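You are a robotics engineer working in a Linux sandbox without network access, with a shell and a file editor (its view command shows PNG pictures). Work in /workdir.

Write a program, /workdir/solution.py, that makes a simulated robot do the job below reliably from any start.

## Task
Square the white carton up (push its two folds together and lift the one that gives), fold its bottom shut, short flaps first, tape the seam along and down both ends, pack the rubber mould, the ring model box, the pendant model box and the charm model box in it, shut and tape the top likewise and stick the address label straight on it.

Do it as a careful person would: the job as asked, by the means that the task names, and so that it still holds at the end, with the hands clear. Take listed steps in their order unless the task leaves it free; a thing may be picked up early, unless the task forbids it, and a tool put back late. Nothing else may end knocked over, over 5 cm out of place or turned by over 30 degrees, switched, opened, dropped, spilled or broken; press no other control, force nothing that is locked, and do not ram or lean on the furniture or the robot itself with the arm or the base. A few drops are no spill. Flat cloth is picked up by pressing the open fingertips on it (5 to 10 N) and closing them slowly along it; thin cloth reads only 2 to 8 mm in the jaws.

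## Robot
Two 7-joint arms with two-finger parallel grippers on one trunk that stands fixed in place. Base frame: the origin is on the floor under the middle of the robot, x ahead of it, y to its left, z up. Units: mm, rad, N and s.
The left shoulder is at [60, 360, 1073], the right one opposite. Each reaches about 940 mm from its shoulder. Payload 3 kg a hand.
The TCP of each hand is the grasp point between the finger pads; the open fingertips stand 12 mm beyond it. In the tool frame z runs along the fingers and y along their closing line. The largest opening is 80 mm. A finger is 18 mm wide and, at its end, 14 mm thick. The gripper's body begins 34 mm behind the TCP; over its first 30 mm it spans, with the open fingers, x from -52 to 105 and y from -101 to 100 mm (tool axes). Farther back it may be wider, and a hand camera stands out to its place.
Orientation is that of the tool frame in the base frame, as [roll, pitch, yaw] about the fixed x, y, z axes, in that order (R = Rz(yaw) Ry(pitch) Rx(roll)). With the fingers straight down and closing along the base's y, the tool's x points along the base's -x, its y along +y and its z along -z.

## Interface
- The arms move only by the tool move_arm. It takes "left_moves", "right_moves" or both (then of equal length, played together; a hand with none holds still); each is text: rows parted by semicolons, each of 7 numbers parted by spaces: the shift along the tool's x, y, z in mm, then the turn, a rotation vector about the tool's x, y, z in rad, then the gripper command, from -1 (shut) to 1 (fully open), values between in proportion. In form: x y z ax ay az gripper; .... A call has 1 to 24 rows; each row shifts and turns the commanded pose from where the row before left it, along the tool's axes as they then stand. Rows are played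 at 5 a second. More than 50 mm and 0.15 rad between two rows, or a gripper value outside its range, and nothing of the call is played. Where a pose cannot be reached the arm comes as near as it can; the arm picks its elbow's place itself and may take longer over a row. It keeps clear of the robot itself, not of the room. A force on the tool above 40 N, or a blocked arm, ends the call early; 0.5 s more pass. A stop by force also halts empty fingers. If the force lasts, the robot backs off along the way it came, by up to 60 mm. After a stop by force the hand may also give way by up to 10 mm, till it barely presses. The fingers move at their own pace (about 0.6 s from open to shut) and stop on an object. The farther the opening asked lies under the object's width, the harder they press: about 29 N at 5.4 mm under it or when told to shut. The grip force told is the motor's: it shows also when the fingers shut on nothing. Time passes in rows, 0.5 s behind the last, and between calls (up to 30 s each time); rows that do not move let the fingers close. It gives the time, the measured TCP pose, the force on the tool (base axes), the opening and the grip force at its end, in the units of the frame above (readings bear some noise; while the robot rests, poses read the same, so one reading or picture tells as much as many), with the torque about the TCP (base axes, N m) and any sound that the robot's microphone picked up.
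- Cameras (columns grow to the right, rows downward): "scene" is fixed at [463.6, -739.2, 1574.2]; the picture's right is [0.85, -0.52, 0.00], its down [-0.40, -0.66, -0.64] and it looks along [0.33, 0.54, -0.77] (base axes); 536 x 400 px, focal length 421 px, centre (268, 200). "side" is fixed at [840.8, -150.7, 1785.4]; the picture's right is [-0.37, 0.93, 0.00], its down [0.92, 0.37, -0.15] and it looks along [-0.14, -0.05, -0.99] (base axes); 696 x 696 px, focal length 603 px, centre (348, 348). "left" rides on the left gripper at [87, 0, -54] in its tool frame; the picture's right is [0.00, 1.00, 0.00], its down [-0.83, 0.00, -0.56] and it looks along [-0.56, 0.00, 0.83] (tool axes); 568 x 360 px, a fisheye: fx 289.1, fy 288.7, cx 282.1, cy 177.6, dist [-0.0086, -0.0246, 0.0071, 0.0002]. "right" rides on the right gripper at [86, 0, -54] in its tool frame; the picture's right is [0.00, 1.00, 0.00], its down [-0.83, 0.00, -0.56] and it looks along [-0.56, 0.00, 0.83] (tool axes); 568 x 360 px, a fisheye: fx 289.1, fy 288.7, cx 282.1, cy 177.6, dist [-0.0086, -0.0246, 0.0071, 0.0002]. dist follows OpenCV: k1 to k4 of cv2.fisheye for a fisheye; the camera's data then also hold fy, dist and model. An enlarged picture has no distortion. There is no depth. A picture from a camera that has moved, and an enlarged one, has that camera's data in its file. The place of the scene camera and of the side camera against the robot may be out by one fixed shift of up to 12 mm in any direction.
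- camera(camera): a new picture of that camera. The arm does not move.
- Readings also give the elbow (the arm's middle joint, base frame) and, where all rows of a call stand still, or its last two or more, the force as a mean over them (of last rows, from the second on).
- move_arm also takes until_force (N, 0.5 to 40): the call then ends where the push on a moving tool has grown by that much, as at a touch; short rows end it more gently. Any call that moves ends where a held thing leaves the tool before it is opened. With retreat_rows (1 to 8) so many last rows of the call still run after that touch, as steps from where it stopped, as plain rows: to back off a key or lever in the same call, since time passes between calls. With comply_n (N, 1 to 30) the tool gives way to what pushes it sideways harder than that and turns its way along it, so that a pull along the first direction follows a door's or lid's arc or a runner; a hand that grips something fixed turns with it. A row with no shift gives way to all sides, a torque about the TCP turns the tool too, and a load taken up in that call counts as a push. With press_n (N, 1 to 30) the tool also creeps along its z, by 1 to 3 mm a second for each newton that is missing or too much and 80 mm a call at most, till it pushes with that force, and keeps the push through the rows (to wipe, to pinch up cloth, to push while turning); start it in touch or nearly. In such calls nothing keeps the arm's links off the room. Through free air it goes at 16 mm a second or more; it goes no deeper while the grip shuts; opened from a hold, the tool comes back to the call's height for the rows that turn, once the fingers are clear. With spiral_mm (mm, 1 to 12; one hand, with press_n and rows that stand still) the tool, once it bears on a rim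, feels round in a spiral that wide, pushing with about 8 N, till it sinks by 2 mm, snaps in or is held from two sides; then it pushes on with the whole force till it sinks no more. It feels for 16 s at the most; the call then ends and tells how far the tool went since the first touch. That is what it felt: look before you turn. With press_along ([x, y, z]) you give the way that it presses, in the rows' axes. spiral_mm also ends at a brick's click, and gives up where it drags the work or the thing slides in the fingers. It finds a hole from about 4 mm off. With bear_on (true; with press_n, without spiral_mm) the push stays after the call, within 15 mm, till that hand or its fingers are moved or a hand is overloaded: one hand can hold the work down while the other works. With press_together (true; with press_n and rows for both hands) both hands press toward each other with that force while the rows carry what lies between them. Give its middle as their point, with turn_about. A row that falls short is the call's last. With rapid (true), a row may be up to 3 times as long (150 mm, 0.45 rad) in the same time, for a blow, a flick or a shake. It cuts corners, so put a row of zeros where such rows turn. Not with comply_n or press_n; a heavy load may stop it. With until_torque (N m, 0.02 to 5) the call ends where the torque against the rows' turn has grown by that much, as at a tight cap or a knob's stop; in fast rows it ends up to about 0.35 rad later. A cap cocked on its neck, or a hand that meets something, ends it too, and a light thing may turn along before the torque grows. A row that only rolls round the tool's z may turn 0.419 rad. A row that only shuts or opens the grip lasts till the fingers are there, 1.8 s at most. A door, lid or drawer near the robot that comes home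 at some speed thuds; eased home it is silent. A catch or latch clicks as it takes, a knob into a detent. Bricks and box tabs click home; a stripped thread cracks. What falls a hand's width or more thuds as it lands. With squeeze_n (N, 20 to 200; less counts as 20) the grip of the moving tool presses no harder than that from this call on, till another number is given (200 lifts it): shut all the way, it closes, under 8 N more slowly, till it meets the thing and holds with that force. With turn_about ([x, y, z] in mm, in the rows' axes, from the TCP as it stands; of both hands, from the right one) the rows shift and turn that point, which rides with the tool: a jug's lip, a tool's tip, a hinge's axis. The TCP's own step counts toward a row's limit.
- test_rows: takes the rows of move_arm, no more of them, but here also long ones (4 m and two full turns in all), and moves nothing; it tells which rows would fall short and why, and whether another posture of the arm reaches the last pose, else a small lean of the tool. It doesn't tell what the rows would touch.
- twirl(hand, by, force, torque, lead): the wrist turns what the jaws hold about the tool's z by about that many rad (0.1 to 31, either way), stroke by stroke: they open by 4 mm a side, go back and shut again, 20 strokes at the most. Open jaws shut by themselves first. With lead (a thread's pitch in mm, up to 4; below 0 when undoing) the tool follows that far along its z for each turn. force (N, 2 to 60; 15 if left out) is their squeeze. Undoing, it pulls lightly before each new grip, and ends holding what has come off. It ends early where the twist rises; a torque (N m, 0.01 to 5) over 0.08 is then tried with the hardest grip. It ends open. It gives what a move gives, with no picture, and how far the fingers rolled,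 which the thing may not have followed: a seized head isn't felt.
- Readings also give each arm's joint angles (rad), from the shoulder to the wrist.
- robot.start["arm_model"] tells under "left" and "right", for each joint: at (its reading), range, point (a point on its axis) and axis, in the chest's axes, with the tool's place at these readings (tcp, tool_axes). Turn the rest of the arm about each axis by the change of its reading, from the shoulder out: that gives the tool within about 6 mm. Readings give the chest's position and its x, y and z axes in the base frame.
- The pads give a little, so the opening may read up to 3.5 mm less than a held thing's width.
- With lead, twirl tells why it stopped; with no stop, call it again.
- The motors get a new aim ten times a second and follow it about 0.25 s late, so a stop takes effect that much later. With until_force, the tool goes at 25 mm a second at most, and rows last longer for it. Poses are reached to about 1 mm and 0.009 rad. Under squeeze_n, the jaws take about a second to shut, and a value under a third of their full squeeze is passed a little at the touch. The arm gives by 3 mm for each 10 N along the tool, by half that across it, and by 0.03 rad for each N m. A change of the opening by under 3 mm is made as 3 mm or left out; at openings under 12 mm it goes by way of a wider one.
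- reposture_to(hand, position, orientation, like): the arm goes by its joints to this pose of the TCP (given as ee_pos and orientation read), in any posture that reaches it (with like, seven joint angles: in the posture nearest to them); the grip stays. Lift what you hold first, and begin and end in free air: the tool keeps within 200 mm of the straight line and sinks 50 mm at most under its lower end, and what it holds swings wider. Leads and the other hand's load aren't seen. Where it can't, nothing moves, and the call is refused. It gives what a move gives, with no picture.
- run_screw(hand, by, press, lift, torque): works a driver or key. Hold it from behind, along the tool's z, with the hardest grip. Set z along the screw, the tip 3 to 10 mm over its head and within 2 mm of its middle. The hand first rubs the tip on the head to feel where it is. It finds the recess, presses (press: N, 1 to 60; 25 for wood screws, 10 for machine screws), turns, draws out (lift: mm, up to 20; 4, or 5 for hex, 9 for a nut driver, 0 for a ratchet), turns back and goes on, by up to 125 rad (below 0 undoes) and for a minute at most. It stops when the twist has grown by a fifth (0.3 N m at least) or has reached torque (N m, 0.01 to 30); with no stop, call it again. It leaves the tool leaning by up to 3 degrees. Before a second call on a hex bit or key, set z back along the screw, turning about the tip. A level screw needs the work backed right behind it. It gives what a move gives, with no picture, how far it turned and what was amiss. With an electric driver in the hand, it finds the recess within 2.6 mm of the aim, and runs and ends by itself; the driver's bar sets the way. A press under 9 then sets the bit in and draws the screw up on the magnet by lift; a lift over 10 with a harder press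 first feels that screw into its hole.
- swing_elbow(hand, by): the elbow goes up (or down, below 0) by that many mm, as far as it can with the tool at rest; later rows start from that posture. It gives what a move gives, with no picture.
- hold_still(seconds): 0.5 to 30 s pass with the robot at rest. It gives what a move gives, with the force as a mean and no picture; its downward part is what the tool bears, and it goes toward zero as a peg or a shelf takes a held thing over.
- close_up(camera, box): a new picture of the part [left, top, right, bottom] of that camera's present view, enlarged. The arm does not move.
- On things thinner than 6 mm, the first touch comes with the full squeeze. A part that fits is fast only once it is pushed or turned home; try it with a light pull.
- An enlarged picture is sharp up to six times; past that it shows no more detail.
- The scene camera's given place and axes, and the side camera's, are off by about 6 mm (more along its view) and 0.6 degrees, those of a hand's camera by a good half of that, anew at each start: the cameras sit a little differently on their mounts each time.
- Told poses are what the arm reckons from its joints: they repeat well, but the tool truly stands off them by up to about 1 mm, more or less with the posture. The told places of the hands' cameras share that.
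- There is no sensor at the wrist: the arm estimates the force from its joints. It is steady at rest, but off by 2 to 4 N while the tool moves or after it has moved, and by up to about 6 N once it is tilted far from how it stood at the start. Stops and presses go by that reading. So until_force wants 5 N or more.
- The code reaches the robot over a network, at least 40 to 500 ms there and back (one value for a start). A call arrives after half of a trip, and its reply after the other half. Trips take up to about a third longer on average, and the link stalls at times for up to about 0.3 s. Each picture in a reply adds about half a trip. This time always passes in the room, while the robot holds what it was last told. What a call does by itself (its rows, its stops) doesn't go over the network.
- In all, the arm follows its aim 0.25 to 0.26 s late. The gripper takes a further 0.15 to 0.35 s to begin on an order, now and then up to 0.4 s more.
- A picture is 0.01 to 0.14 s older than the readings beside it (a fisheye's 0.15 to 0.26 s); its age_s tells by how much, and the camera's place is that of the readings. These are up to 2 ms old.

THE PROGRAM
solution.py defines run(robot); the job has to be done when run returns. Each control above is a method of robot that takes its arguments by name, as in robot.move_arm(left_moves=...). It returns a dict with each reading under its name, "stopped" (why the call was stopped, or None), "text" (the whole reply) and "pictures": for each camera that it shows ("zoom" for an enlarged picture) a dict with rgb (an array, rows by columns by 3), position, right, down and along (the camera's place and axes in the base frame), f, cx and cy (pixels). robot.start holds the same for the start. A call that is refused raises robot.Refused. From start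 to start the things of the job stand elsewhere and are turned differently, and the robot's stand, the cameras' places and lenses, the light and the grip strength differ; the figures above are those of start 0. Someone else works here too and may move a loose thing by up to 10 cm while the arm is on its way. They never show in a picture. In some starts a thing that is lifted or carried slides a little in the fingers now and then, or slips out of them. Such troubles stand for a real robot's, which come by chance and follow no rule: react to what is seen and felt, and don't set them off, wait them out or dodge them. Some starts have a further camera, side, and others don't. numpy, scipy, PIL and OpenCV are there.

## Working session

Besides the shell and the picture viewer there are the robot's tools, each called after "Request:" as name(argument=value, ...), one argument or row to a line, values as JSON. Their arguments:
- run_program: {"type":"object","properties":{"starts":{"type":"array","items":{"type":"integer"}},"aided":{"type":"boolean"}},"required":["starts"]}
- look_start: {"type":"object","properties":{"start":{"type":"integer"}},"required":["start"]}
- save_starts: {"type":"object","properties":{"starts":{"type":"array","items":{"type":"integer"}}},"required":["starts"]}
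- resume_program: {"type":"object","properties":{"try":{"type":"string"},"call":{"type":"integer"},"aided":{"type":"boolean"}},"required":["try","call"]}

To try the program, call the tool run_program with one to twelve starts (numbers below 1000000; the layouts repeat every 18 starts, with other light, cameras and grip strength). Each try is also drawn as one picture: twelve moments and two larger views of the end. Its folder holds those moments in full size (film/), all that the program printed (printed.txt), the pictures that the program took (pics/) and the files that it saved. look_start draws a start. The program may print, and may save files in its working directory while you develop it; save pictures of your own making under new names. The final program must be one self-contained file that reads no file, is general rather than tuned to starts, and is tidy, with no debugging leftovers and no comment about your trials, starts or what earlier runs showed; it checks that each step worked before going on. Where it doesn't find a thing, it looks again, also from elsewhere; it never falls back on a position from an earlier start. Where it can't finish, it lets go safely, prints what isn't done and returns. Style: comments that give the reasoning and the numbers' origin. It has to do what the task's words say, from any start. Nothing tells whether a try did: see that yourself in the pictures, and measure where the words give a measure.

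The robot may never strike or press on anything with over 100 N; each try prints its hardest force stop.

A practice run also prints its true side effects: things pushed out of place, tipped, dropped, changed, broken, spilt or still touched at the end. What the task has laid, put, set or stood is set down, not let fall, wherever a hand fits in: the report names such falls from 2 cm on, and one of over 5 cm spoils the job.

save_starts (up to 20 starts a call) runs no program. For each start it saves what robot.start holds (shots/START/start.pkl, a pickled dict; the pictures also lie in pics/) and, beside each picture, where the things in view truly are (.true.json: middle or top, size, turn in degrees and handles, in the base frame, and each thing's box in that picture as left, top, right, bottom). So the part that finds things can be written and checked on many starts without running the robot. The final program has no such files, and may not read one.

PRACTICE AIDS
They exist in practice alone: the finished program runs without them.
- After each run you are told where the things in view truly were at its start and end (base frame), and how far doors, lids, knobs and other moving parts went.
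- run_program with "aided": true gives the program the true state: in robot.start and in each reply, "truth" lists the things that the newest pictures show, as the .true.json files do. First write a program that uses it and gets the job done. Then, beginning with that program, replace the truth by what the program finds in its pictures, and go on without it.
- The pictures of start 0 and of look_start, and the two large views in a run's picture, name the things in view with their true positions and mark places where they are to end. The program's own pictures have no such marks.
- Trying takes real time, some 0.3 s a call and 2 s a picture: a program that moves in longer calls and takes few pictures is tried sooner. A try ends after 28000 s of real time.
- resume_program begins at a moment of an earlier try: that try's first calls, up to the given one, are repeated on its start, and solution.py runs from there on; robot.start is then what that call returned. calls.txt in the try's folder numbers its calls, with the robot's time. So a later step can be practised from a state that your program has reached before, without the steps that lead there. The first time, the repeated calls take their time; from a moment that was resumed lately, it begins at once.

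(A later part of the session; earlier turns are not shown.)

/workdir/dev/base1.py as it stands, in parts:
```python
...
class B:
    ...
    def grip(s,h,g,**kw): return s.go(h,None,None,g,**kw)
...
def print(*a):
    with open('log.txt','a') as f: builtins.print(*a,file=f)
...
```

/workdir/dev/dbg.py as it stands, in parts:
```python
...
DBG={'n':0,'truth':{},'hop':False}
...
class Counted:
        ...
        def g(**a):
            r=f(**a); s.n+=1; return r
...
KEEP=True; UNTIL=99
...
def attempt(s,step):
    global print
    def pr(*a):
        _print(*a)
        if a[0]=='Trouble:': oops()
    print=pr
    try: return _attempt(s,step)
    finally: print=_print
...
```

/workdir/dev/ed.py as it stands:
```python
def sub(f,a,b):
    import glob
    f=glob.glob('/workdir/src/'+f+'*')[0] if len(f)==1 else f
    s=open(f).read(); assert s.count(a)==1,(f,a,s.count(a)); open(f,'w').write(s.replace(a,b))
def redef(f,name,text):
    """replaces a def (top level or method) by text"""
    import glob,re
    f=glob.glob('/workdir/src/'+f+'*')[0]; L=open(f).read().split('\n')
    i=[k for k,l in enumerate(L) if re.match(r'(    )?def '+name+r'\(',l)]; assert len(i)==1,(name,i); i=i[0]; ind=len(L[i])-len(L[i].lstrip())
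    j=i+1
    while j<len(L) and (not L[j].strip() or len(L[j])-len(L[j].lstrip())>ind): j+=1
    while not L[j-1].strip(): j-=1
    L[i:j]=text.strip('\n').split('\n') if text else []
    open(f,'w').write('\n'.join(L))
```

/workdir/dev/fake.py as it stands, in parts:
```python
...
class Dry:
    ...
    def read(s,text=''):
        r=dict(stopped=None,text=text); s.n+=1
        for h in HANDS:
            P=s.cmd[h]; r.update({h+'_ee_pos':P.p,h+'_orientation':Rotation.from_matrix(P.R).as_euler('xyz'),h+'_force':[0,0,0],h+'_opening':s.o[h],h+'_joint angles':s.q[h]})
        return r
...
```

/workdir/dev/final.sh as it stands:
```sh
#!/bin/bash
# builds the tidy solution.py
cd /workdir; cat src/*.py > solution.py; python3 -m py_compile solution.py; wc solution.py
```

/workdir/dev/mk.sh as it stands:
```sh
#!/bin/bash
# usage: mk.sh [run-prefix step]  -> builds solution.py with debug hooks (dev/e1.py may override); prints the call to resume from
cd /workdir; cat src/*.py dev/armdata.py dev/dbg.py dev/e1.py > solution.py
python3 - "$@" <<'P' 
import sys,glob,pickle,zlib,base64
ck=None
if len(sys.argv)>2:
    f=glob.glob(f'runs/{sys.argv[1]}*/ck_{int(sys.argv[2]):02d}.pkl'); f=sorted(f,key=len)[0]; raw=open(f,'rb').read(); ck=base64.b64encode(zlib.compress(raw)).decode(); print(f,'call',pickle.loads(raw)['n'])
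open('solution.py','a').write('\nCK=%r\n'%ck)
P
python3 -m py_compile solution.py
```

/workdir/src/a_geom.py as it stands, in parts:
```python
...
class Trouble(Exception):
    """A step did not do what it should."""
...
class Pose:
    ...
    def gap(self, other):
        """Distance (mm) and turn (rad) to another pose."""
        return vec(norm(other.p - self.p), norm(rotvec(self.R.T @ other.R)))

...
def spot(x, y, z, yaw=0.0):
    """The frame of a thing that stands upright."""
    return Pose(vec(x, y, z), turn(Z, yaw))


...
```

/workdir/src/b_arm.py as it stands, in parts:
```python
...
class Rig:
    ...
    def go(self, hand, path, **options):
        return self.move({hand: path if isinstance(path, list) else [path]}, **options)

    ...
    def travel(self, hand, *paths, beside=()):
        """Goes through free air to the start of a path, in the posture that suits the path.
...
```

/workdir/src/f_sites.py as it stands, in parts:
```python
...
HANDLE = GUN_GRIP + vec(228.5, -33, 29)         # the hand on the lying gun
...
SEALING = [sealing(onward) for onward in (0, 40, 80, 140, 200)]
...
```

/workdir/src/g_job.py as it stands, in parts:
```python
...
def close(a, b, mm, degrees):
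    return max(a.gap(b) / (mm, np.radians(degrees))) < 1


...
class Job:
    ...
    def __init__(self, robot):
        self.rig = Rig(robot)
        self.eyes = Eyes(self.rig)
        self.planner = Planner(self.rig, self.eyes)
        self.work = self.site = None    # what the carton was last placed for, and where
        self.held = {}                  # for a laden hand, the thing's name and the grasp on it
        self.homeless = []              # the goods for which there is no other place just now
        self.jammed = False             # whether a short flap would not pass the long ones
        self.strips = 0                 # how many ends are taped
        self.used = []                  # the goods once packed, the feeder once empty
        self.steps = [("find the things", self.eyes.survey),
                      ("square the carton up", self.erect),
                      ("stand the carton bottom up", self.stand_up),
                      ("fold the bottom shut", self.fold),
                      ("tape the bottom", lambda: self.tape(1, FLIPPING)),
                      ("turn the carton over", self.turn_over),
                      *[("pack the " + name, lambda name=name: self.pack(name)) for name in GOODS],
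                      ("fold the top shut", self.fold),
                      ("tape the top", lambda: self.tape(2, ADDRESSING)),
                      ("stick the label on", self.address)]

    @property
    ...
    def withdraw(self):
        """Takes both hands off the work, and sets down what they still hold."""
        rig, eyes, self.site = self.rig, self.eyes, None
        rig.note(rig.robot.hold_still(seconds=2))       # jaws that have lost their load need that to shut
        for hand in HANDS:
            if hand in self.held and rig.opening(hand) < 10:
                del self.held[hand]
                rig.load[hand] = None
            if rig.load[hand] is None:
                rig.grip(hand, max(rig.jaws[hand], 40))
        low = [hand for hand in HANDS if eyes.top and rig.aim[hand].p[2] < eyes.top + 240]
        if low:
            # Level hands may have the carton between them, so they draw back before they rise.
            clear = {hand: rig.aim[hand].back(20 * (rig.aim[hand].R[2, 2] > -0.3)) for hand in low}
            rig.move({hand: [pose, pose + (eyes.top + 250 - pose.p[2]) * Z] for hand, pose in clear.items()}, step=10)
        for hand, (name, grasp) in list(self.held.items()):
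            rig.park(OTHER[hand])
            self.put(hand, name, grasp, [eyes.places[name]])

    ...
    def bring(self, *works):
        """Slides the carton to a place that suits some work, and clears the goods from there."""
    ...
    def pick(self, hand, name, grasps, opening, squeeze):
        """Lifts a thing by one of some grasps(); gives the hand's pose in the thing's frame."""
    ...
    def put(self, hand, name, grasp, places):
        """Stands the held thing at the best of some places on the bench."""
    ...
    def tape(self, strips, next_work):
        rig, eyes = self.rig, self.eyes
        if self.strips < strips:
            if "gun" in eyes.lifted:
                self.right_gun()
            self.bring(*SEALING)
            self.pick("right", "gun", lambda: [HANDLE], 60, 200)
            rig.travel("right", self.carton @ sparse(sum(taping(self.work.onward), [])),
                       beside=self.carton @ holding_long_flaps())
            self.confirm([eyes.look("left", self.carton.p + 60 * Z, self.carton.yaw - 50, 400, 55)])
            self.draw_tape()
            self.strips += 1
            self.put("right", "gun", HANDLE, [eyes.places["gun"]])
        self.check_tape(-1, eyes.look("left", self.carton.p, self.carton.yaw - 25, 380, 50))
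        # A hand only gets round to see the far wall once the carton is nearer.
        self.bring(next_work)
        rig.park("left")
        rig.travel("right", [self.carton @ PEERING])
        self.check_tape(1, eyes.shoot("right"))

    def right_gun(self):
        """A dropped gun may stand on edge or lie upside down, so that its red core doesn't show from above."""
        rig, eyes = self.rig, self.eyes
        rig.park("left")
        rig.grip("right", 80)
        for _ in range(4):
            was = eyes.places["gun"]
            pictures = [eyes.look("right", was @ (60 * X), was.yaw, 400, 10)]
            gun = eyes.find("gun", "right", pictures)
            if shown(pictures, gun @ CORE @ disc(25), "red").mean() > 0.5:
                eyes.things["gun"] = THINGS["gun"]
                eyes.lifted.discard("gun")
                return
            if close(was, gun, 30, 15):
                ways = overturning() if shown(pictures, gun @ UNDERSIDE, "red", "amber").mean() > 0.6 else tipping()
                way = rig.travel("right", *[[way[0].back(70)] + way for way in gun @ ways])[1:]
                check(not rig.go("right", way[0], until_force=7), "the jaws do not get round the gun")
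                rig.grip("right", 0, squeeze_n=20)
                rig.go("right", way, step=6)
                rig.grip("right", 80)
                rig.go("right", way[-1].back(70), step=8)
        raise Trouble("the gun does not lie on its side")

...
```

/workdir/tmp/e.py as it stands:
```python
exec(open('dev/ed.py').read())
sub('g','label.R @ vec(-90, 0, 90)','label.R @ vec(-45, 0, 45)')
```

```bash
cd /workdir && python3 - <<'P'
exec(open('dev/ed.py').read())
sub('g','''        self.strips = 0                 # how many ends are taped
''','''        self.strips = 0                 # how many ends are taped
        self.home = None                # where the gun belongs, once it has slipped from the hand
''')
sub('g','''                      ("stick the label on", self.address)]
''','''                      ("stick the label on", self.address),
                      ("put the tape gun back", self.retrieve_gun)]
''')
sub('g','''                del self.held[hand]
                rig.load[hand] = None
''','''                if self.held.pop(hand)[0] == "gun":
                    self.home = self.home or eyes.places["gun"]
                rig.load[hand] = None
''')
sub('g','''        if self.strips < strips:
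            if "gun" in eyes.lifted:
                self.right_gun()
            self.bring(*SEALING)
''','''        if self.strips < 2:     # once both ends are taped, the gun can wait till the label is on
            self.retrieve_gun()
        if self.strips < strips:
            self.bring(*SEALING)
''')
sub('g','''    def right_gun(self):
''','''    def retrieve_gun(self):
        """Takes a gun that has slipped back to its place; 20 mm and 10 degrees keep its middle within 40 mm."""
        if "gun" in self.eyes.lifted:
            self.right_gun()
        if self.home and not close(self.eyes.places["gun"], self.home, 20, 10):
            self.pick("right", "gun", lambda: [HANDLE], 60, 200)
            self.put("right", "gun", HANDLE, [self.home])
        self.home = None

    def right_gun(self):
''')
P
diff bak/src_c17a/g_job.py src/g_job.py | head -60; cat dev/dbg.py
```

```text
23a24
>         self.home = None                # where the gun belongs, once it has slipped from the hand
34c35,36
<                       ("stick the label on", self.address)]
---
>                       ("stick the label on", self.address),
>                       ("put the tape gun back", self.retrieve_gun)]
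99c101,102
<                 del self.held[hand]
---
>                 if self.held.pop(hand)[0] == "gun":
>                     self.home = self.home or eyes.places["gun"]
407a411,412
>         if self.strips < 2:     # once both ends are taped, the gun can wait till the label is on
>             self.retrieve_gun()
409,410d413
<             if "gun" in eyes.lifted:
<                 self.right_gun()
424a428,436
> 
>     def retrieve_gun(self):
>         """Takes a gun that has slipped back to its place; 20 mm and 10 degrees keep its middle within 40 mm."""
>         if "gun" in self.eyes.lifted:
>             self.right_gun()
>         if self.home and not close(self.eyes.places["gun"], self.home, 20, 10):
>             self.pick("right", "gun", lambda: [HANDLE], 60, 200)
>             self.put("right", "gun", HANDLE, [self.home])
>         self.home = None
# ---- development hooks (never part of the final program)
import builtins, pickle, time, traceback
np.set_printoptions(suppress=True,linewidth=200,precision=2)
def print(*a):
    with open('log.txt','a') as f: builtins.print(*a,file=f)
DBG={'n':0,'truth':{},'hop':False}
_note=Rig.note
def note(s,r):
    _note(s,r)
    if r.get('heard'): print('   heard',r['heard'])
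    if r['stopped'] and 'as was asked' not in r['stopped']: print('   STOP',r['stopped'][:150])
    for k,v in r.items():
        if 'out of reach' in k: print('   !',k,v)
Rig.note=note
_hop=Rig.hop
def hop(s,h,q):
    was=s.joints(h); t=s.reading['time']; d=np.abs(q-s.joints(h)).max(); ok=_hop(s,h,q); e=np.abs(q-s.joints(h)).max()
    if not ok or e>0.3 or DBG['hop'] or s.reading['time']-t>6: print('   hop',h,ok,'d%.2f err %.2f %.1fs'%(d,e,s.reading['time']-t),q,was,s.reading['text'][:s.reading['text'].find('time')][:200] if s.reading['time']-t>6 else '')
    return ok
Rig.hop=hop
_init=Rig.__init__
def init(s,robot):
    if 'arm_model' not in robot.start:
        r=robot.hold_still(seconds=0.5); pics=robot.start.get('pictures'); robot.start.update(r); robot.start.update(ARM); robot.start['pictures']=pics
    _init(s,robot); DBG['rig']=s
    for h in HANDS:
        if s.reading[h+'_finger_force']>15: s.jaws[h]=0
Rig.__init__=init
def st(tag,hs=HANDS):
    s=DBG['rig']; print(tag,'t=%.0f'%s.reading['time'],' | '.join('%s p%s F%s o%.1f'%(h[0],s.pose(h).p.round(1),s.force(h),s.opening(h)) for h in hs))
def tr(tag='',more=(),T=None):
    T={t['name']:t for t in (T or DBG['rig'].reading.get('truth') or [])}; DBG['truth'].update(T); o=[]
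    for n,t in sorted(T.items()):
        if 'now' in t and 'carton' in n:
            if abs(t['now'])>.5 and 'back wall' not in n and not ('right wall' in n and 'white carton left wall' in T): o.append(''.join(w[0] for w in n.replace('back','K').split()[2:])+'=%g'%(round(t['now'],1 if 'wall' in n else 0)+0))
        elif n=='white carton' or any(m in n for m in more): o.append('%s %s y%s t%s'%(n.split()[-1 if n=='white carton' else 0],[int(x) for x in t.get('centre',t.get('top'))],t['yaw'],t.get('tilt')))
    print('  T',tag,' '.join(o)); return DBG['truth']
def dproj(c,P):
    d=np.asarray(P,float)-c['position']; x,y,z=d@c['right'],d@c['down'],d@c['along']
    if c.get('model')=='fisheye':
        r=np.hypot(x,y)+1e-9; t=np.arctan2(r,z)
        return np.stack([c['cx']+c['f']*t*x/r,c['cy']+c['fy']*t*y/r],-1)
    return np.stack([c['cx']+c['f']*x/z,c['cy']+c['f']*y/z],-1)
def snap(cam,name=None,P=None,rad=220,more=()):
    robot=DBG['rig'].robot; r=robot.camera(camera=cam); p=r['pictures'][cam]; T=r.get('truth')
    if P is not None:
        uv=dproj(p,P); k=rad/norm(P-p['position'])*p['f']; H,W=p['rgb'].shape[:2]
        try: p=robot.close_up(camera=cam,box=[int(max(0,uv[0]-k)),int(max(0,uv[1]-k)),int(min(W,uv[0]+k)),int(min(H,uv[1]+k))])['pictures']['zoom']
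        except Exception as e: print('zoom',e)
    if name:
        im=p['rgb'][:,:,::-1]; DBG['n']+=1; name='v%02d_%s'%(DBG['n'],name)
        cv2.imwrite(name+'.png',im[::-1,::-1] if cam in HANDS else im); pickle.dump(dict(p,poses={h:(DBG['rig'].pose(h).p,DBG['rig'].pose(h).R) for h in HANDS},truth=T),open(name+'.pkl','wb'))
    return tr(name or '',more,T) if T else None
def campose(pos,target,right):
    al=unit(target-pos); r=unit(right-al*(right@al)); R=np.column_stack([r,np.cross(al,r),al])@np.array([[0,1,0],[-0.828,0,-0.561],[-0.561,0,0.828]])
    R=Rotation.from_matrix(R).as_matrix(); return Pose(pos-R@[86.5,0,-54],R)
def truecarton(up):
    T=DBG['truth']; c=vec(*T['white carton']['centre']); a=T['white carton']['yaw']; u=turn(Z,a)@X; w=np.cross(Z,u)*-up
    th=[t['now'] for n,t in T.items() if n.endswith(('left wall','right wall'))]; th=th[0] if th else 90
    m=c+76.75*(u*cos(th)+w*sin(th)); return spot(m[0],m[1],740,wrap(a+30,180)-30)
CONSTS=[OPEN,SHUT,ERECTING,FLIPPING,FILLING,ADDRESSING,*SEALING]
def plain(o):
    if isinstance(o,Pose): return ('@P',o.p,o.R)
    if isinstance(o,Thing): return ('@G',(o.colour,o.shape,o.bulk,o.detail),0)
    for i,w in enumerate(CONSTS):
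        if o is w: return ('@C',i,0)
    if isinstance(o,tuple): return ('@T',[plain(v) for v in o],0)
    if isinstance(o,dict): return {k:plain(v) for k,v in o.items()}
    if isinstance(o,list): return [plain(v) for v in o]
    return o
def unplain(o):
    if isinstance(o,tuple) and len(o)==3 and isinstance(o[0],str) and o[0]=='@G': return Thing(*o[1])
    if isinstance(o,tuple) and len(o)==3 and isinstance(o[0],str) and o[0]=='@P': return Pose(o[1],o[2])
    if isinstance(o,tuple) and len(o)==3 and isinstance(o[0],str): return CONSTS[o[1]] if o[0]=='@C' else tuple(unplain(o[1]))
    if isinstance(o,dict): return {k:unplain(v) for k,v in o.items()}
    if isinstance(o,list): return [unplain(v) for v in o]
    return o
SKIP={'robot','arms','reading','rig','eyes','planner','steps'}
def parts(job): return dict(job=job,rig=job.rig,eyes=job.eyes)
class Counted:
    def __init__(s,robot,n): s._r=robot; s.n=n; s.start=robot.start; s.Refused=robot.Refused
    def __getattr__(s,k):
        f=getattr(s._r,k)
        def g(**a):
            r=f(**a); s.n+=1; return r
        return g
_site=Planner.site
def site(s,*a):
    t=time.time(); w,r=_site(s,*a); print('  site',r.p.round(),round(r.yaw),'same' if r is a[0] else '',w.onward,'%.0fs'%(time.time()-t)); return w,r
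Planner.site=site
_shoot=Eyes.shoot
def shoot(s,h):
    r=s.rig.robot; got={}
    class R:
        def camera(_,**k): got.update(r.camera(**k)); return got
    s.rig.robot=R()
    try: p=_shoot(s,h)
    finally: s.rig.robot=r
    T=got.get('truth') or []; DBG['truth'].update({t['name']:t for t in T}); DBG['last']=T
    for hand,(n,g) in DBG['job'].held.items():
        for t in T:
            if t['name'].endswith(n):
                b=THINGS[n].bulk.reshape(-1,3); print('  INHAND',n.split()[0],((s.rig.pose(hand)@g.inverse()).inverse()@vec(*t['centre'])-(b.min(0)+b.max(0))/2).round())
    if KEEP: pickle.dump(dict(got['pictures'][h],hand=h,truth=T,reading={k:v for k,v in s.rig.reading.items() if k not in('pictures','truth')},eyes=plain({k:v for k,v in vars(s).items() if k not in SKIP}),room=s.rig.room,load=s.rig.load),open('shot_%04d.pkl'%r.n,'wb'))
    return p
Eyes.shoot=shoot
_fit=fit; SH=[]
def fit(*a):
    r=_fit(*a); SH.append(int(100*r[1])); return r
_rec=Eyes.recognise
def recognise(s,n,*a,**k):
    SH.clear(); was=s.places.get(n); r=_rec(s,n,*a,**k); t=DBG['truth'].get({'carton':'white carton'}.get(n,n))
    if 'leaflet' in s.rig.room and len(a[0])<8 or r is None: print('  see',n.split()[0],'#%d'%s.rig.robot.n,r and '%s %.1f'%(r.p.round(1),r.yaw),'moved %.1f %.1f'%tuple(r.gap(was)*(1,57.3)) if r and was else '','q%d/%d'%(max(SH+[0]),len(SH)),*(('sk%.1f'%s.skew,s.upper.round(),truestate()) if n=='carton' and s.skew else ()),'true %s %s'%(t['centre'],t['yaw']) if t and n!='carton' else '')
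    return r
Eyes.recognise=recognise
KEEP=True; UNTIL=99
def after(job): pass
def run(robot):
    import base64,zlib
    ck=pickle.loads(zlib.decompress(base64.b64decode(CK))) if CK else dict(i=0,n=0,state={})
    robot=Counted(robot,ck['n'])
    try:
        job=Job(robot); DBG['job']=job
        for k,v in ck['state'].items(): vars(parts(job)[k]).update(unplain(v))
        for i,(name,step) in list(enumerate(job.steps))[ck['i']:UNTIL]:
            t=time.time(); print('==',i,name,'#%d'%robot.n,'t=%.0f'%job.rig.reading['time']); DBG['oops']=0
            if not job.attempt(step): job.leave_off(); print('GAVE UP',name); return
            pickle.dump(dict(i=i+1,n=robot.n,state={k:plain({a:b for a,b in vars(o).items() if a not in SKIP}) for k,o in parts(job).items()}),open('ck_%02d.pkl'%(i+1),'wb'))
        UNTIL<99 or job.leave_off(); after(job); print('DONE #%d'%robot.n,'t=%.0f'%job.rig.reading['time'])
    except Enough: print('ENOUGH')
    except Exception: print('#%d'%robot.n,''.join(l for l in traceback.format_exc().splitlines(True) if '^^' not in l and 'File' not in l)[-900:]); st('fail'); snap('scene','fail',DBG['job'].eyes.places['carton'].p if 'carton' in DBG['job'].eyes.places else None,350)

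def truestate():
    T={t['name']:t for t in DBG.get('last',[])}; W={n.split()[2]:t for n,t in T.items() if n.endswith(' wall')}
    if not T: return ''
    if 'white carton' in T: W['front']=T['white carton']
    c=[(vec(*W[a]['centre'])+W[b]['centre'])/2 for a,b in (('left','right'),('front','back')) if a in W and b in W]
    return 'TRUE %s y%s sk%s %s'%((np.mean(c,0).round(1) if c else None),T.get('white carton',{}).get('yaw'),[t['now'] for n,t in W.items() if n in('left','right')][:1],' '.join(''.join(w[0] for w in n.replace('back','K').split()[2:4])+str(round(t['now'])) for n,t in sorted(T.items()) if n.endswith('flap') and abs(t['now'])>.9))

def gr(tag):
    rig=DBG['rig']; c=DBG['job'].carton; f=lambda P:c.inverse()@P@GUN_GRIP.inverse(); a,m=f(rig.aim['right']),f(rig.pose('right'))
    print(tag,'aim',(a.p-LID*Z).round(),'dev',(m.p-a.p).round(1),'sw %.0f'%np.degrees(np.arctan2(-m.R[0,0],-m.R[2,0])),'F',(rig.force('right')@c.R).round(1),'o%.1f'%rig.opening('right'),'L',(rig.force('left')@c.R).round())

class Enough(BaseException): pass
OOPS=3
def oops():
    import sys
    job=DBG['job']; print('OOPS #%d'%job.rig.robot.n,sys.exc_info()[0].__name__,'/'.join('%s'%f.name for f in traceback.extract_tb(sys.exc_info()[2])[1:])); st('fail')
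    snap('scene','fail',job.eyes.places['carton'].p if 'carton' in job.eyes.places else None,350); DBG['oops']+=1
    if DBG['oops']>=OOPS: raise Enough

import sys
_move=Rig.move
def move(s,paths,*a,**k):
    r=_move(s,paths,*a,**k); f=sys._getframe(1); chain=[]
    while f: chain.append(f.f_code.co_name); f=f.f_back
    who=[c for c in chain if c not in('go','shift','move')]
    if 'grip' in who[:1] and 'pick' not in who[:2]: return r
    if 'draw_tape' in who and 'travel' not in who and list(paths)==['right']: gr(who[0])
    elif 'travel' not in who and 'hover' not in who: st('  .'+'<'.join(who[:1+(who[0] in('bear','touch','grip'))])+'!'*bool(r),list(paths))
    return r
Rig.move=move
_smooth=Job.smooth_label
def smooth(s):
    _smooth(s); g=s.carton@LABEL; print('  goal',g.p,g.yaw); snap('right','res',None,0,['address'])
Job.smooth_label=smooth
_aside=Job.set_aside
def aside(s,n,sw,hand_over=False): print('  aside',n,hand_over); return _aside(s,n,sw,hand_over)
Job.set_aside=aside
_taped=Eyes.taped
def taped(s,end,p):
    r=_taped(s,end,p); pts=np.linspace(vec(OUTER[0]*end,0,LID-4),vec(OUTER[0]*end,0,LID-96),47)+vec(0,-45,45)[:,None,None]*Y
    w=sample(p.shade,p.project(s.places['carton']@pts))@vec(0,1,-1)/1.5; print('  TAPED #%d'%s.rig.robot.n,end,r,''.join('#' if x>.35 else '.' for x in w[0]-w[1:].mean(0))); return r
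Eyes.taped=taped

_attempt=Job.attempt
def attempt(s,step):
    global print
    def pr(*a):
        _print(*a)
        if a[0]=='Trouble:': oops()
    print=pr
    try: return _attempt(s,step)
    finally: print=_print
_print=print; Job.attempt=attempt
```

```bash
cd /workdir && cat > dev/e1.py <<'P'
OOPS=5; UNTIL=1; KEEP=True
def after(job):
    rig,eyes=job.rig,job.eyes; g=np.random.default_rng(int(eyes.top*1e4)%9973); todo=[1]
    def step():
        if todo:
            todo.pop(); job.pick('right','gun',lambda:[HANDLE],60,200); gun=DBG['gun']=eyes.places['gun']
            off=spot(g.uniform(-10,40),g.uniform(-60,60),0,g.choice([-1,1])*g.uniform(15,50)); up=g.uniform(60,160)
            print('PLAN',off.p,off.yaw,up); rig.travel('right',[gun@off@HANDLE+up*Z])
            rig.grip('right',80); rig.go('right',rig.aim['right'],rest=3); rig.grip('right',0); raise Trouble('test drop')
        job.retrieve_gun()
    print('RESULT',job.attempt(step),eyes.places['gun'].gap(DBG['gun'])*(1,57.3))
P
dev/mk.sh
```

```text
(no output)
```

Request:
run_program(
  starts=[0,3,7,10,13,16],
  aided=true,
)

```text
start 0: the program ran to its end; ended at 162 s after 100 calls; force stops 0; side effects: none; picture: runs/112_start0/film.png
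truly, at the start (base frame, mm): white carton middle [691.0, -287.0, 742.0], turned -70.0 degrees; rubber mould middle [670.0, 6.0, 750.0], turned 47.0 degrees; white carton inside top [652.0, -302.0, 818.0], turned -70.0 degrees; ring model box middle [591.0, -114.0, 758.0], turned 56.0 degrees; pendant model box middle [572.0, 30.0, 755.0], turned -119.0 degrees; charm model box middle [727.0, 161.0, 755.0], turned -25.0 degrees; address label middle [805.0, -32.0, 815.0], turned -98.0 degrees; white carton left bottom flap middle [604.0, -287.0, 748.0], turned to 0.0 degrees (shut 90.0, open 0.0); white carton front bottom flap middle [610.0, -317.0, 742.0], turned to 0.0 degrees (shut 90.0, open 0.0); white carton left wall middle [681.0, -259.0, 748.0], turned to 2.0 degrees (shut 90.0, open 0.0); white carton back bottom flap middle [662.0, -458.0, 751.0], turned to 0.0 degrees (shut 90.0, open 0.0); label feeder middle [831.0, -36.0, 777.0], turned -98.0 degrees; white carton left top flap middle [758.0, -230.0, 748.0], turned to 0.0 degrees (shut 90.0, open 0.0); white carton back wall middle [743.0, -428.0, 751.0], turned to 178.0 degrees (shut 90.0, open 0.0); white carton front top flap middle [772.0, -257.0, 742.0], turned to 0.0 degrees (shut 90.0, open 0.0); covering rubber slab middle [725.0, 500.0, 745.0], turned -90.0 degrees
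truly, at the end (base frame, mm): rubber mould middle [670.0, 6.0, 750.0], turned 47.0 degrees; white carton inside top [649.0, -278.0, 818.0], turned -74.0 degrees; ring model box middle [591.0, -114.0, 758.0], turned 56.0 degrees; pendant model box middle [572.0, 30.0, 755.0], turned -119.0 degrees; charm model box middle [727.0, 161.0, 755.0], turned -25.0 degrees; address label middle [805.0, -32.0, 815.0], turned -98.0 degrees; red tape gun middle [681.0, -714.0, 769.0], turned 19.0 degrees; white carton right bottom flap middle [658.0, -462.0, 744.0], turned to -0.0 degrees (shut 90.0, open 0.0); white carton back bottom flap middle [646.0, -435.0, 751.0], turned to 0.0 degrees (shut 90.0, open 0.0); white carton right wall middle [738.0, -441.0, 744.0], turned to 2.0 degrees (shut 90.0, open 0.0); white carton back wall middle [729.0, -411.0, 751.0], turned to 178.0 degrees (shut 90.0, open 0.0); towel middle [774.0, -1135.0, 760.0], its own corners [[700.0, -1036.0, 783.0], [693.0, -1204.0, 796.0], [862.0, -1230.0, 782.0], [867.0, -1041.0, 747.0]], 38% lying open; washing tub middle [775.0, -1135.0, 765.0], turned -90.0 degrees; white carton back top flap middle [813.0, -388.0, 751.0], turned to 0.0 degrees (shut 90.0, open 0.0)
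truly, parts that move: white carton left bottom flap turns from 90 (shut) to 0 (open) degrees: 0 at the start, 0 to 0 on the way, 0 at the end; white carton front bottom flap turns from 90 (shut) to 0 (open) degrees: 0 at the start, 0 to 0 on the way, 0 at the end; white carton left wall turns from 90 (shut) to 0 (open) degrees: 2 at the start, 2 to 2 on the way, 2 at the end; white carton back bottom flap turns from 90 (shut) to 0 (open) degrees: 0 at the start, 0 to 0 on the way, 0 at the end; white carton left top flap turns from 90 (shut) to 0 (open) degrees: 0 at the start, 0 to 0 on the way, 0 at the end; white carton back wall turns from 90 (shut) to 0 (open) degrees: 178 at the start, 178 to 178 on the way, 178 at the end; white carton front top flap turns from 90 (shut) to 0 (open) degrees: 0 at the start, 0 to 0 on the way, 0 at the end; white carton back top flap turns from 90 (shut) to 0 (open) degrees: 0 at the start, 0 to 0 on the way, 0 at the end

start 3: the program ran to its end; ended at 159 s after 83 calls; force stops 0; side effects: none; picture: runs/112_start3/film.png
truly, at the start (base frame, mm): white carton middle [519.0, -210.0, 742.0], turned -31.0 degrees; rubber mould middle [535.0, 27.0, 750.0], turned -10.0 degrees; white carton inside top [497.0, -246.0, 818.0], turned -31.0 degrees; ring model box middle [385.0, -1.0, 758.0], turned -112.0 degrees; pendant model box middle [434.0, 122.0, 755.0], turned 21.0 degrees; charm model box middle [566.0, 181.0, 755.0], turned 125.0 degrees; address label middle [640.0, -5.0, 815.0], turned -103.0 degrees; label feeder middle [665.0, -11.0, 777.0], turned -103.0 degrees; white carton back bottom flap middle [602.0, -361.0, 751.0], turned to 0.0 degrees (shut 90.0, open 0.0); white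 carton front bottom flap middle [474.0, -283.0, 742.0], turned to 0.0 degrees (shut 90.0, open 0.0); white carton left bottom flap middle [450.0, -264.0, 748.0], turned to 0.0 degrees (shut 90.0, open 0.0); white carton right bottom flap middle [630.0, -374.0, 744.0], turned to -0.0 degrees (shut 90.0, open 0.0); red tape gun middle [597.0, -507.0, 769.0], turned 12.0 degrees; white carton back wall middle [647.0, -288.0, 751.0], turned to 178.0 degrees (shut 90.0, open 0.0); white carton left wall middle [493.0, -194.0, 748.0], turned to 2.0 degrees (shut 90.0, open 0.0); white carton left top flap middle [536.0, -124.0, 748.0], turned to 0.0 degrees (shut 90.0, open 0.0)
truly, at the end (base frame, mm): white carton middle [513.0, -207.0, 742.0], turned -28.0 degrees; rubber mould middle [535.0, 27.0, 750.0], turned -10.0 degrees; white carton inside top [494.0, -245.0, 819.0], turned -28.0 degrees; ring model box middle [385.0, -1.0, 758.0], turned -112.0 degrees; pendant model box middle [434.0, 122.0, 755.0], turned 21.0 degrees; charm model box middle [566.0, 181.0, 755.0], turned 125.0 degrees; address label middle [640.0, -5.0, 815.0], turned -103.0 degrees; red tape gun middle [589.0, -507.0, 769.0], turned 12.0 degrees; white carton back bottom flap middle [606.0, -353.0, 751.0], turned to 0.5 degrees (shut 90.0, open 0.0); white carton right bottom flap middle [635.0, -364.0, 744.0], turned to -0.1 degrees (shut 90.0, open 0.0); white carton front bottom flap middle [473.0, -284.0, 742.0], turned to 0.5 degrees (shut 90.0, open 0.0); white carton left bottom flap middle [449.0, -267.0, 748.0], turned to -0.1 degrees (shut 90.0, open 0.0); white carton back wall middle [646.0, -277.0, 751.0], turned to 178.0 degrees (shut 90.0, open 0.0); white carton left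 wall middle [487.0, -194.0, 748.0], turned to 2.0 degrees (shut 90.0, open 0.0); white carton back top flap middle [686.0, -200.0, 752.0], turned to -1.1 degrees (shut 90.0, open 0.0); white carton front top flap middle [553.0, -131.0, 742.0], turned to 0.0 degrees (shut 90.0, open 0.0)
truly, parts that move: white carton back bottom flap turns from 90 (shut) to 0 (open) degrees: 0 at the start, 0 to 0.6 on the way, 0.5 at the end; white carton front bottom flap turns from 90 (shut) to 0 (open) degrees: 0 at the start, 0 to 0.5 on the way, 0.5 at the end; white carton left bottom flap turns from 90 (shut) to 0 (open) degrees: 0 at the start, -0.1 to 0 on the way, -0.1 at the end; white carton right bottom flap turns from 90 (shut) to 0 (open) degrees: -0 at the start, -0.2 to -0 on the way, -0.1 at the end; white carton back wall turns from 90 (shut) to 0 (open) degrees: 178 at the start, 178 to 178 on the way, 178 at the end; white carton left wall turns from 90 (shut) to 0 (open) degrees: 2 at the start, 2 to 2 on the way, 2 at the end; white carton left top flap turns from 90 (shut) to 0 (open) degrees: 0 at the start, 0 to 0.4 on the way, 0.4 at the end; white carton front top flap turns from 90 (shut) to 0 (open) degrees: 0 at the start, 0 to 0 on the way, 0 at the end

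start 7: the program ran to its end; ended at 132 s after 81 calls; force stops 0; side effects: none; picture: runs/112_start7/film.png
truly, at the start (base frame, mm): rubber mould middle [749.0, -81.0, 750.0], turned -107.0 degrees; white carton inside top [710.0, -275.0, 818.0], turned -127.0 degrees; ring model box middle [775.0, 106.0, 758.0], turned -19.0 degrees; pendant model box middle [630.0, -89.0, 755.0], turned 5.0 degrees; charm model box middle [788.0, 16.0, 755.0], turned 92.0 degrees; address label middle [896.0, -77.0, 815.0], turned -109.0 degrees; white carton back bottom flap middle [584.0, -367.0, 751.0], turned to 0.0 degrees (shut 90.0, open 0.0); white carton right bottom flap middle [569.0, -394.0, 744.0], turned to -0.0 degrees (shut 90.0, open 0.0); white carton back wall middle [653.0, -420.0, 751.0], turned to 178.0 degrees (shut 90.0, open 0.0); white carton front bottom flap middle [675.0, -248.0, 742.0], turned to 0.0 degrees (shut 90.0, open 0.0); white carton left bottom flap middle [696.0, -227.0, 748.0], turned to 0.0 degrees (shut 90.0, open 0.0); white carton back top flap middle [721.0, -472.0, 751.0], turned to 0.0 degrees (shut 90.0, open 0.0); white carton left wall middle [762.0, -277.0, 748.0], turned to 2.0 degrees (shut 90.0, open 0.0); white carton front top flap middle [812.0, -353.0, 742.0], turned to 0.0 degrees (shut 90.0, open 0.0); white carton left top flap middle [827.0, -327.0, 748.0], turned to 0.0 degrees (shut 90.0, open 0.0)
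truly, at the end (base frame, mm): white carton middle [744.0, -301.0, 742.0], turned -127.0 degrees; rubber mould middle [749.0, -81.0, 750.0], turned -107.0 degrees; white carton inside top [710.0, -275.0, 818.0], turned -127.0 degrees; ring model box middle [775.0, 106.0, 758.0], turned -19.0 degrees; pendant model box middle [630.0, -89.0, 755.0], turned 5.0 degrees; charm model box middle [788.0, 16.0, 755.0], turned 92.0 degrees; address label middle [896.0, -77.0, 815.0], turned -109.0 degrees; red tape gun middle [807.0, -660.0, 769.0], turned 12.0 degrees; white carton right top flap middle [700.0, -494.0, 744.0], turned to -0.0 degrees (shut 90.0, open 0.0); white carton back top flap middle [721.0, -472.0, 751.0], turned to 0.0 degrees (shut 90.0, open 0.0); white carton right wall middle [634.0, -444.0, 744.0], turned to 2.0 degrees (shut 90.0, open 0.0); white carton back wall middle [653.0, -420.0, 751.0], turned to 178.0 degrees (shut 90.0, open 0.0); white carton front top flap middle [812.0, -353.0, 742.0], turned to 0.0 degrees (shut 90.0, open 0.0); white carton back bottom flap middle [584.0, -367.0, 751.0], turned to 0.0 degrees (shut 90.0, open 0.0); white carton left top flap middle [827.0, -327.0, 748.0], turned to 0.0 degrees (shut 90.0, open 0.0); wax ring slice middle [597.0, -1063.0, 746.0], turned -90.0 degrees
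truly, parts that move: white carton back bottom flap turns from 90 (shut) to 0 (open) degrees: 0 at the start, 0 to 0 on the way, 0 at the end; white carton right bottom flap turns from 90 (shut) to 0 (open) degrees: -0 at the start, -0 to -0 on the way, -0 at the end; white carton back wall turns from 90 (shut) to 0 (open) degrees: 178 at the start, 178 to 178 on the way, 178 at the end; white carton front bottom flap turns from 90 (shut) to 0 (open) degrees: 0 at the start, 0 to 0 on the way, 0 at the end; white carton left bottom flap turns from 90 (shut) to 0 (open) degrees: 0 at the start, 0 to 0 on the way, 0 at the end; white carton back top flap turns from 90 (shut) to 0 (open) degrees: 0 at the start, 0 to 0 on the way, 0 at the end; white carton left wall turns from 90 (shut) to 0 (open) degrees: 2 at the start, 2 to 2 on the way, 2 at the end; white carton front top flap turns from 90 (shut) to 0 (open) degrees: 0 at the start, 0 to 0 on the way, 0 at the end

start 10: the program ran to its end; ended at 157 s after 95 calls; force stops 1, the hardest at 40 N; side effects: none; picture: runs/112_start10/film.png
truly, at the start (base frame, mm): white carton middle [652.0, -209.0, 742.0], turned -97.0 degrees; rubber mould middle [643.0, 147.0, 750.0], turned 69.0 degrees; white carton inside top [610.0, -204.0, 818.0], turned -97.0 degrees; ring model box middle [468.0, -210.0, 758.0], turned 70.0 degrees; pendant model box middle [528.0, 21.0, 755.0], turned -179.0 degrees; charm model box middle [401.0, -49.0, 755.0], turned 125.0 degrees; address label middle [665.0, -14.0, 815.0], turned -71.0 degrees; white carton back bottom flap middle [548.0, -347.0, 751.0], turned to 0.0 degrees (shut 90.0, open 0.0); white carton right bottom flap middle [549.0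, -378.0, 744.0], turned to -0.0 degrees (shut 90.0, open 0.0); label feeder middle [690.0, -6.0, 777.0], turned -71.0 degrees; white carton front bottom flap middle [566.0, -199.0, 742.0], turned to 0.0 degrees (shut 90.0, open 0.0); white carton back wall middle [634.0, -358.0, 751.0], turned to 178.0 degrees (shut 90.0, open 0.0); white carton left bottom flap middle [573.0, -169.0, 748.0], turned to 0.0 degrees (shut 90.0, open 0.0); white carton right wall middle [631.0, -388.0, 744.0], turned to 2.0 degrees (shut 90.0, open 0.0); white carton left wall middle [655.0, -179.0, 748.0], turned to 2.0 degrees (shut 90.0, open 0.0); white carton back top flap middle [720.0, -368.0, 751.0], turned to 0.0 degrees (shut 90.0, open 0.0)
truly, at the end (base frame, mm): rubber mould middle [643.0, 147.0, 750.0], turned 69.0 degrees; white carton inside top [610.0, -204.0, 818.0], turned -97.0 degrees; ring model box middle [468.0, -210.0, 758.0], turned 70.0 degrees; pendant model box middle [528.0, 21.0, 755.0], turned -179.0 degrees; charm model box middle [401.0, -49.0, 755.0], turned 125.0 degrees; address label middle [665.0, -14.0, 815.0], turned -71.0 degrees; red tape gun middle [606.0, -624.0, 769.0], turned 20.0 degrees; white carton right bottom flap middle [549.0, -378.0, 744.0], turned to -0.0 degrees (shut 90.0, open 0.0); white carton right wall middle [631.0, -388.0, 744.0], turned to 2.0 degrees (shut 90.0, open 0.0); white carton back bottom flap middle [548.0, -347.0, 751.0], turned to 0.0 degrees (shut 90.0, open 0.0); white carton back wall middle [634.0, -358.0, 751.0], turned to 178.0 degrees (shut 90.0, open 0.0); white carton right top flap middle [712.0, -397.0, 744.0], turned to -0.0 degrees (shut 90.0, open 0.0); white carton back top flap middle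 [720.0, -368.0, 751.0], turned to 0.0 degrees (shut 90.0, open 0.0); towel middle [623.0, -1085.0, 760.0], its own corners [[549.0, -987.0, 783.0], [543.0, -1154.0, 796.0], [711.0, -1180.0, 782.0], [717.0, -991.0, 747.0]], 38% lying open; washing tub middle [625.0, -1085.0, 765.0], turned -90.0 degrees
truly, parts that move: white carton back bottom flap turns from 90 (shut) to 0 (open) degrees: 0 at the start, 0 to 0 on the way, 0 at the end; white carton right bottom flap turns from 90 (shut) to 0 (open) degrees: -0 at the start, -0 to -0 on the way, -0 at the end; white carton front bottom flap turns from 90 (shut) to 0 (open) degrees: 0 at the start, 0 to 0 on the way, 0 at the end; white carton back wall turns from 90 (shut) to 0 (open) degrees: 178 at the start, 178 to 178 on the way, 178 at the end; white carton left bottom flap turns from 90 (shut) to 0 (open) degrees: 0 at the start, 0 to 0 on the way, 0 at the end; white carton right wall turns from 90 (shut) to 0 (open) degrees: 2 at the start, 2 to 2 on the way, 2 at the end; white carton left wall turns from 90 (shut) to 0 (open) degrees: 2 at the start, 2 to 2 on the way, 2 at the end; white carton back top flap turns from 90 (shut) to 0 (open) degrees: 0 at the start, 0 to 0 on the way, 0 at the end

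start 13: the program ran to its end; ended at 134 s after 85 calls; force stops 0; side effects: none; picture: runs/112_start13/film.png
truly, at the start (base frame, mm): white carton middle [541.0, -111.0, 742.0], turned -96.0 degrees; rubber mould middle [510.0, 80.0, 750.0], turned 19.0 degrees; white carton inside top [500.0, -107.0, 818.0], turned -96.0 degrees; ring model box middle [417.0, 76.0, 758.0], turned 2.0 degrees; pendant model box middle [506.0, 281.0, 755.0], turned 59.0 degrees; charm model box middle [623.0, 258.0, 755.0], turned -105.0 degrees; address label middle [719.0, 113.0, 815.0], turned -61.0 degrees; white carton left wall middle [544.0, -81.0, 748.0], turned to 2.0 degrees (shut 90.0, open 0.0); white carton back wall middle [526.0, -261.0, 751.0], turned to 178.0 degrees (shut 90.0, open 0.0); white carton front top flap middle [627.0, -120.0, 742.0], turned to 0.0 degrees (shut 90.0, open 0.0); white carton left top flap middle [626.0, -90.0, 748.0], turned to 0.0 degrees (shut 90.0, open 0.0); white carton back top flap middle [612.0, -269.0, 751.0], turned to 0.0 degrees (shut 90.0, open 0.0); white carton front bottom flap middle [456.0, -103.0, 742.0], turned to 0.0 degrees (shut 90.0, open 0.0); white carton left bottom flap middle [462.0, -73.0, 748.0], turned to 0.0 degrees (shut 90.0, open 0.0); white carton back bottom flap middle [440.0, -252.0, 751.0], turned to 0.0 degrees (shut 90.0, open 0.0); white carton right wall middle [523.0, -291.0, 744.0], turned to 2.0 degrees (shut 90.0, open 0.0)
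truly, at the end (base frame, mm): white carton middle [541.0, -111.0, 742.0], turned -96.0 degrees; rubber mould middle [510.0, 80.0, 750.0], turned 19.0 degrees; white carton inside top [500.0, -107.0, 818.0], turned -96.0 degrees; ring model box middle [417.0, 76.0, 758.0], turned 2.0 degrees; pendant model box middle [506.0, 281.0, 755.0], turned 59.0 degrees; charm model box middle [623.0, 258.0, 755.0], turned -105.0 degrees; address label middle [719.0, 113.0, 815.0], turned -61.0 degrees; red tape gun middle [678.0, -520.0, 769.0], turned -9.0 degrees; white carton right top flap middle [605.0, -299.0, 744.0], turned to -0.0 degrees (shut 90.0, open 0.0); white carton right wall middle [523.0, -291.0, 744.0], turned to 2.0 degrees (shut 90.0, open 0.0); white carton back top flap middle [612.0, -269.0, 751.0], turned to 0.0 degrees (shut 90.0, open 0.0); white carton back wall middle [526.0, -261.0, 751.0], turned to 178.0 degrees (shut 90.0, open 0.0); white carton right bottom flap middle [441.0, -282.0, 744.0], turned to -0.0 degrees (shut 90.0, open 0.0); white carton back bottom flap middle [440.0, -252.0, 751.0], turned to 0.0 degrees (shut 90.0, open 0.0); white carton front top flap middle [627.0, -120.0, 742.0], turned to 0.0 degrees (shut 90.0, open 0.0)
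truly, parts that move: white carton left wall turns from 90 (shut) to 0 (open) degrees: 2 at the start, 2 to 2 on the way, 2 at the end; white carton back wall turns from 90 (shut) to 0 (open) degrees: 178 at the start, 178 to 178 on the way, 178 at the end; white carton front top flap turns from 90 (shut) to 0 (open) degrees: 0 at the start, 0 to 0 on the way, 0 at the end; white carton left top flap turns from 90 (shut) to 0 (open) degrees: 0 at the start, 0 to 0 on the way, 0 at the end; white carton back top flap turns from 90 (shut) to 0 (open) degrees: 0 at the start, 0 to 0 on the way, 0 at the end; white carton front bottom flap turns from 90 (shut) to 0 (open) degrees: 0 at the start, 0 to 0 on the way, 0 at the end; white carton left bottom flap turns from 90 (shut) to 0 (open) degrees: 0 at the start, 0 to 0 on the way, 0 at the end; white carton back bottom flap turns from 90 (shut) to 0 (open) degrees: 0 at the start, 0 to 0 on the way, 0 at the end

start 16: the program ran to its end; ended at 125 s after 82 calls; force stops 0; side effects: none; picture: runs/112_start16/film.png
truly, at the start (base frame, mm): white carton middle [653.0, -147.0, 742.0], turned -98.0 degrees; rubber mould middle [626.0, 67.0, 750.0], turned -31.0 degrees; white carton inside top [611.0, -141.0, 818.0], turned -98.0 degrees; ring model box middle [531.0, 50.0, 758.0], turned -2.0 degrees; pendant model box middle [579.0, 242.0, 755.0], turned 57.0 degrees; charm model box middle [487.0, 177.0, 755.0], turned 126.0 degrees; address label middle [744.0, 157.0, 815.0], turned -95.0 degrees; white carton back bottom flap middle [546.0, -284.0, 751.0], turned to 0.0 degrees (shut 90.0, open 0.0); white carton front bottom flap middle [568.0, -135.0, 742.0], turned to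 0.0 degrees (shut 90.0, open 0.0); white carton left bottom flap middle [576.0, -106.0, 748.0], turned to 0.0 degrees (shut 90.0, open 0.0); white carton right bottom flap middle [546.0, -314.0, 744.0], turned to -0.0 degrees (shut 90.0, open 0.0); white carton back wall middle [632.0, -296.0, 751.0], turned to 178.0 degrees (shut 90.0, open 0.0); white carton left wall middle [657.0, -118.0, 748.0], turned to 2.0 degrees (shut 90.0, open 0.0); white carton right wall middle [628.0, -326.0, 744.0], turned to 2.0 degrees (shut 90.0, open 0.0); white carton back top flap middle [717.0, -308.0, 751.0], turned to 0.0 degrees (shut 90.0, open 0.0); white carton front top flap middle [739.0, -160.0, 742.0], turned to 0.0 degrees (shut 90.0, open 0.0)
truly, at the end (base frame, mm): white carton middle [653.0, -147.0, 742.0], turned -98.0 degrees; rubber mould middle [626.0, 67.0, 750.0], turned -31.0 degrees; white carton inside top [611.0, -141.0, 818.0], turned -98.0 degrees; ring model box middle [531.0, 50.0, 758.0], turned -2.0 degrees; pendant model box middle [579.0, 242.0, 755.0], turned 57.0 degrees; charm model box middle [487.0, 177.0, 755.0], turned 126.0 degrees; address label middle [744.0, 157.0, 815.0], turned -95.0 degrees; red tape gun middle [710.0, -547.0, 769.0], turned 9.0 degrees; white carton right wall middle [628.0, -326.0, 744.0], turned to 2.0 degrees (shut 90.0, open 0.0); white carton right top flap middle [709.0, -337.0, 744.0], turned to -0.0 degrees (shut 90.0, open 0.0); white carton right bottom flap middle [546.0, -314.0, 744.0], turned to -0.0 degrees (shut 90.0, open 0.0); white carton back wall middle [632.0, -296.0, 751.0], turned to 178.0 degrees (shut 90.0, open 0.0); white carton back top flap middle [717.0, -308.0, 751.0], turned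 to 0.0 degrees (shut 90.0, open 0.0); white carton back bottom flap middle [546.0, -284.0, 751.0], turned to 0.0 degrees (shut 90.0, open 0.0); wax ring slice middle [563.0, -913.0, 746.0], turned -90.0 degrees; wax ring slice middle [497.0, -913.0, 746.0], turned -90.0 degrees
truly, parts that move: white carton back bottom flap turns from 90 (shut) to 0 (open) degrees: 0 at the start, 0 to 0 on the way, 0 at the end; white carton front bottom flap turns from 90 (shut) to 0 (open) degrees: 0 at the start, 0 to 0 on the way, 0 at the end; white carton left bottom flap turns from 90 (shut) to 0 (open) degrees: 0 at the start, 0 to 0 on the way, 0 at the end; white carton right bottom flap turns from 90 (shut) to 0 (open) degrees: -0 at the start, -0 to -0 on the way, -0 at the end; white carton back wall turns from 90 (shut) to 0 (open) degrees: 178 at the start, 178 to 178 on the way, 178 at the end; white carton left wall turns from 90 (shut) to 0 (open) degrees: 2 at the start, 2 to 2 on the way, 2 at the end; white carton right wall turns from 90 (shut) to 0 (open) degrees: 2 at the start, 2 to 2 on the way, 2 at the end; white carton back top flap turns from 90 (shut) to 0 (open) degrees: 0 at the start, 0 to 0 on the way, 0 at the end
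```

```bash
cd /workdir; for r in runs/112_start*; do echo "# $r"; grep "PLAN\|RESULT\|Trouble\|OOPS\|see gun\|STOP\|ENOUGH" $r/log.txt | cut -c1-150; done
```

```text
# runs/112_start0
  see gun #47 [ 613.2 -753.7  739.4] 18.9 moved 11.8 0.2 q94/1 
  see gun #50 [ 609.3 -755.   739.4] 19.0 moved 4.0 0.1 q92/1 
PLAN [11.9  38.36  0.  ] 19.06064530695474 79.01743833978114
Trouble: test drop
OOPS #59 Trouble step
  see gun #68 [ 626.1 -762.9  739.4] 51.9 moved 18.5 33.0 q86/6 
  see gun #71 [ 625.4 -762.4  739.4] 51.7 moved 0.8 0.2 q80/13 
  see gun #84 [ 596.1 -735.1  739.4] 54.3 moved 40.1 2.5 q94/2 
  see gun #88 [ 596.9 -731.9  739.4] 54.5 moved 3.4 0.2 q92/1 
  see gun #100 [ 606.2 -753.1  739.4] 18.9 moved 3.7 0.0 q93/1 
RESULT True [3.65 0.04]
# runs/112_start10
   STOP stopped in row 24 (right hand): the force on the tool passed its limit at 40 N (the readings are from after the stop); the commanded pose is n
  see gun #49 [ 529.4 -669.8  739.9] 19.7 moved 4.4 0.2 q93/1 
PLAN [29.41 23.95  0.  ] -18.173053819259447 87.83988171207918
Trouble: test drop
OOPS #58 Trouble step
  see gun #67 [ 530.3 -682.7  739.9] 13.0 moved 12.9 6.6 q83/6 
  see gun #78 [ 519.7 -641.2  739.9] 12.9 moved 42.8 0.2 q94/2 
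  see gun #83 [ 519.7 -641.2  739.9] 13.1 moved 0.0 0.2 q92/1 
  see gun #95 [ 528.9 -669.5  739.9] 19.8 moved 0.7 0.2 q92/1 
RESULT True [0.68 0.18]
# runs/112_start13
  see gun #47 [ 591.7 -523.5  740.1] -8.8 moved 2.1 0.1 q93/1 
PLAN [ 39.01 -40.67   0.  ] 47.225350775021504 144.3653013059888
Trouble: test drop
OOPS #57 Trouble step
  see gun #67 [ 652.9 -612.5  740.1] 49.3 moved 108.1 58.1 q94/2 
  see gun #72 [ 654.  -612.3  740.1] 49.4 moved 1.1 0.1 q93/1 
  see gun #85 [ 589.2 -522.9  740.1] -8.8 moved 2.6 0.0 q92/1 
RESULT True [2.56 0.03]
# runs/112_start16
  see gun #46 [ 626.7 -579.4  739.9] 9.3 moved 1.1 0.7 q92/1 
PLAN [29.41 23.95  0.  ] -18.173053819259447 87.83988171207918
Trouble: test drop
OOPS #55 Trouble step
  see gun #65 [ 646.7 -577.9  739.9] -9.5 moved 20.1 18.9 q92/1 
  see gun #70 [ 646.9 -575.7  739.9] -10.4 moved 2.2 0.9 q92/1 
  see gun #82 [ 627.  -577.7  739.9] 9.3 moved 1.7 0.0 q92/1 
RESULT True [1.69 0.04]
# runs/112_start3
  see gun #47 [ 515.5 -543.7  739.1] 11.5 moved 2.5 0.5 q94/1 
PLAN [-6.44 37.92  0.  ] 21.880833568945814 118.881879351667
Trouble: test drop
OOPS #56 Trouble step
  see gun #65 [ 477.4 -443.8  739.1] 3.3 moved 106.9 8.2 q94/2 
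  see gun #70 [ 481.3 -445.6  739.1] 2.3 moved 4.3 1.0 q90/1 
  see gun #83 [ 507.7 -544.2  739.1] 12.0 moved 7.9 0.5 q93/1 
RESULT True [7.85 0.53]
# runs/112_start7
  see gun #46 [ 725.6 -694.4  740. ] 11.5 moved 2.6 0.4 q93/1 
PLAN [-9.8  44.66  0.  ] -37.787145425121196 108.40923829699646
Trouble: test drop
OOPS #55 Trouble step
  see gun #64 [ 696.  -678.4  740. ] -27.6 moved 33.7 39.1 q92/2 
  see gun #69 [ 695.8 -679.   740. ] -27.3 moved 0.6 0.3 q93/1 
  see gun #81 [ 728.6 -693.2  740. ] 11.9 moved 3.2 0.4 q94/1 
RESULT True [3.21 0.4 ]
```

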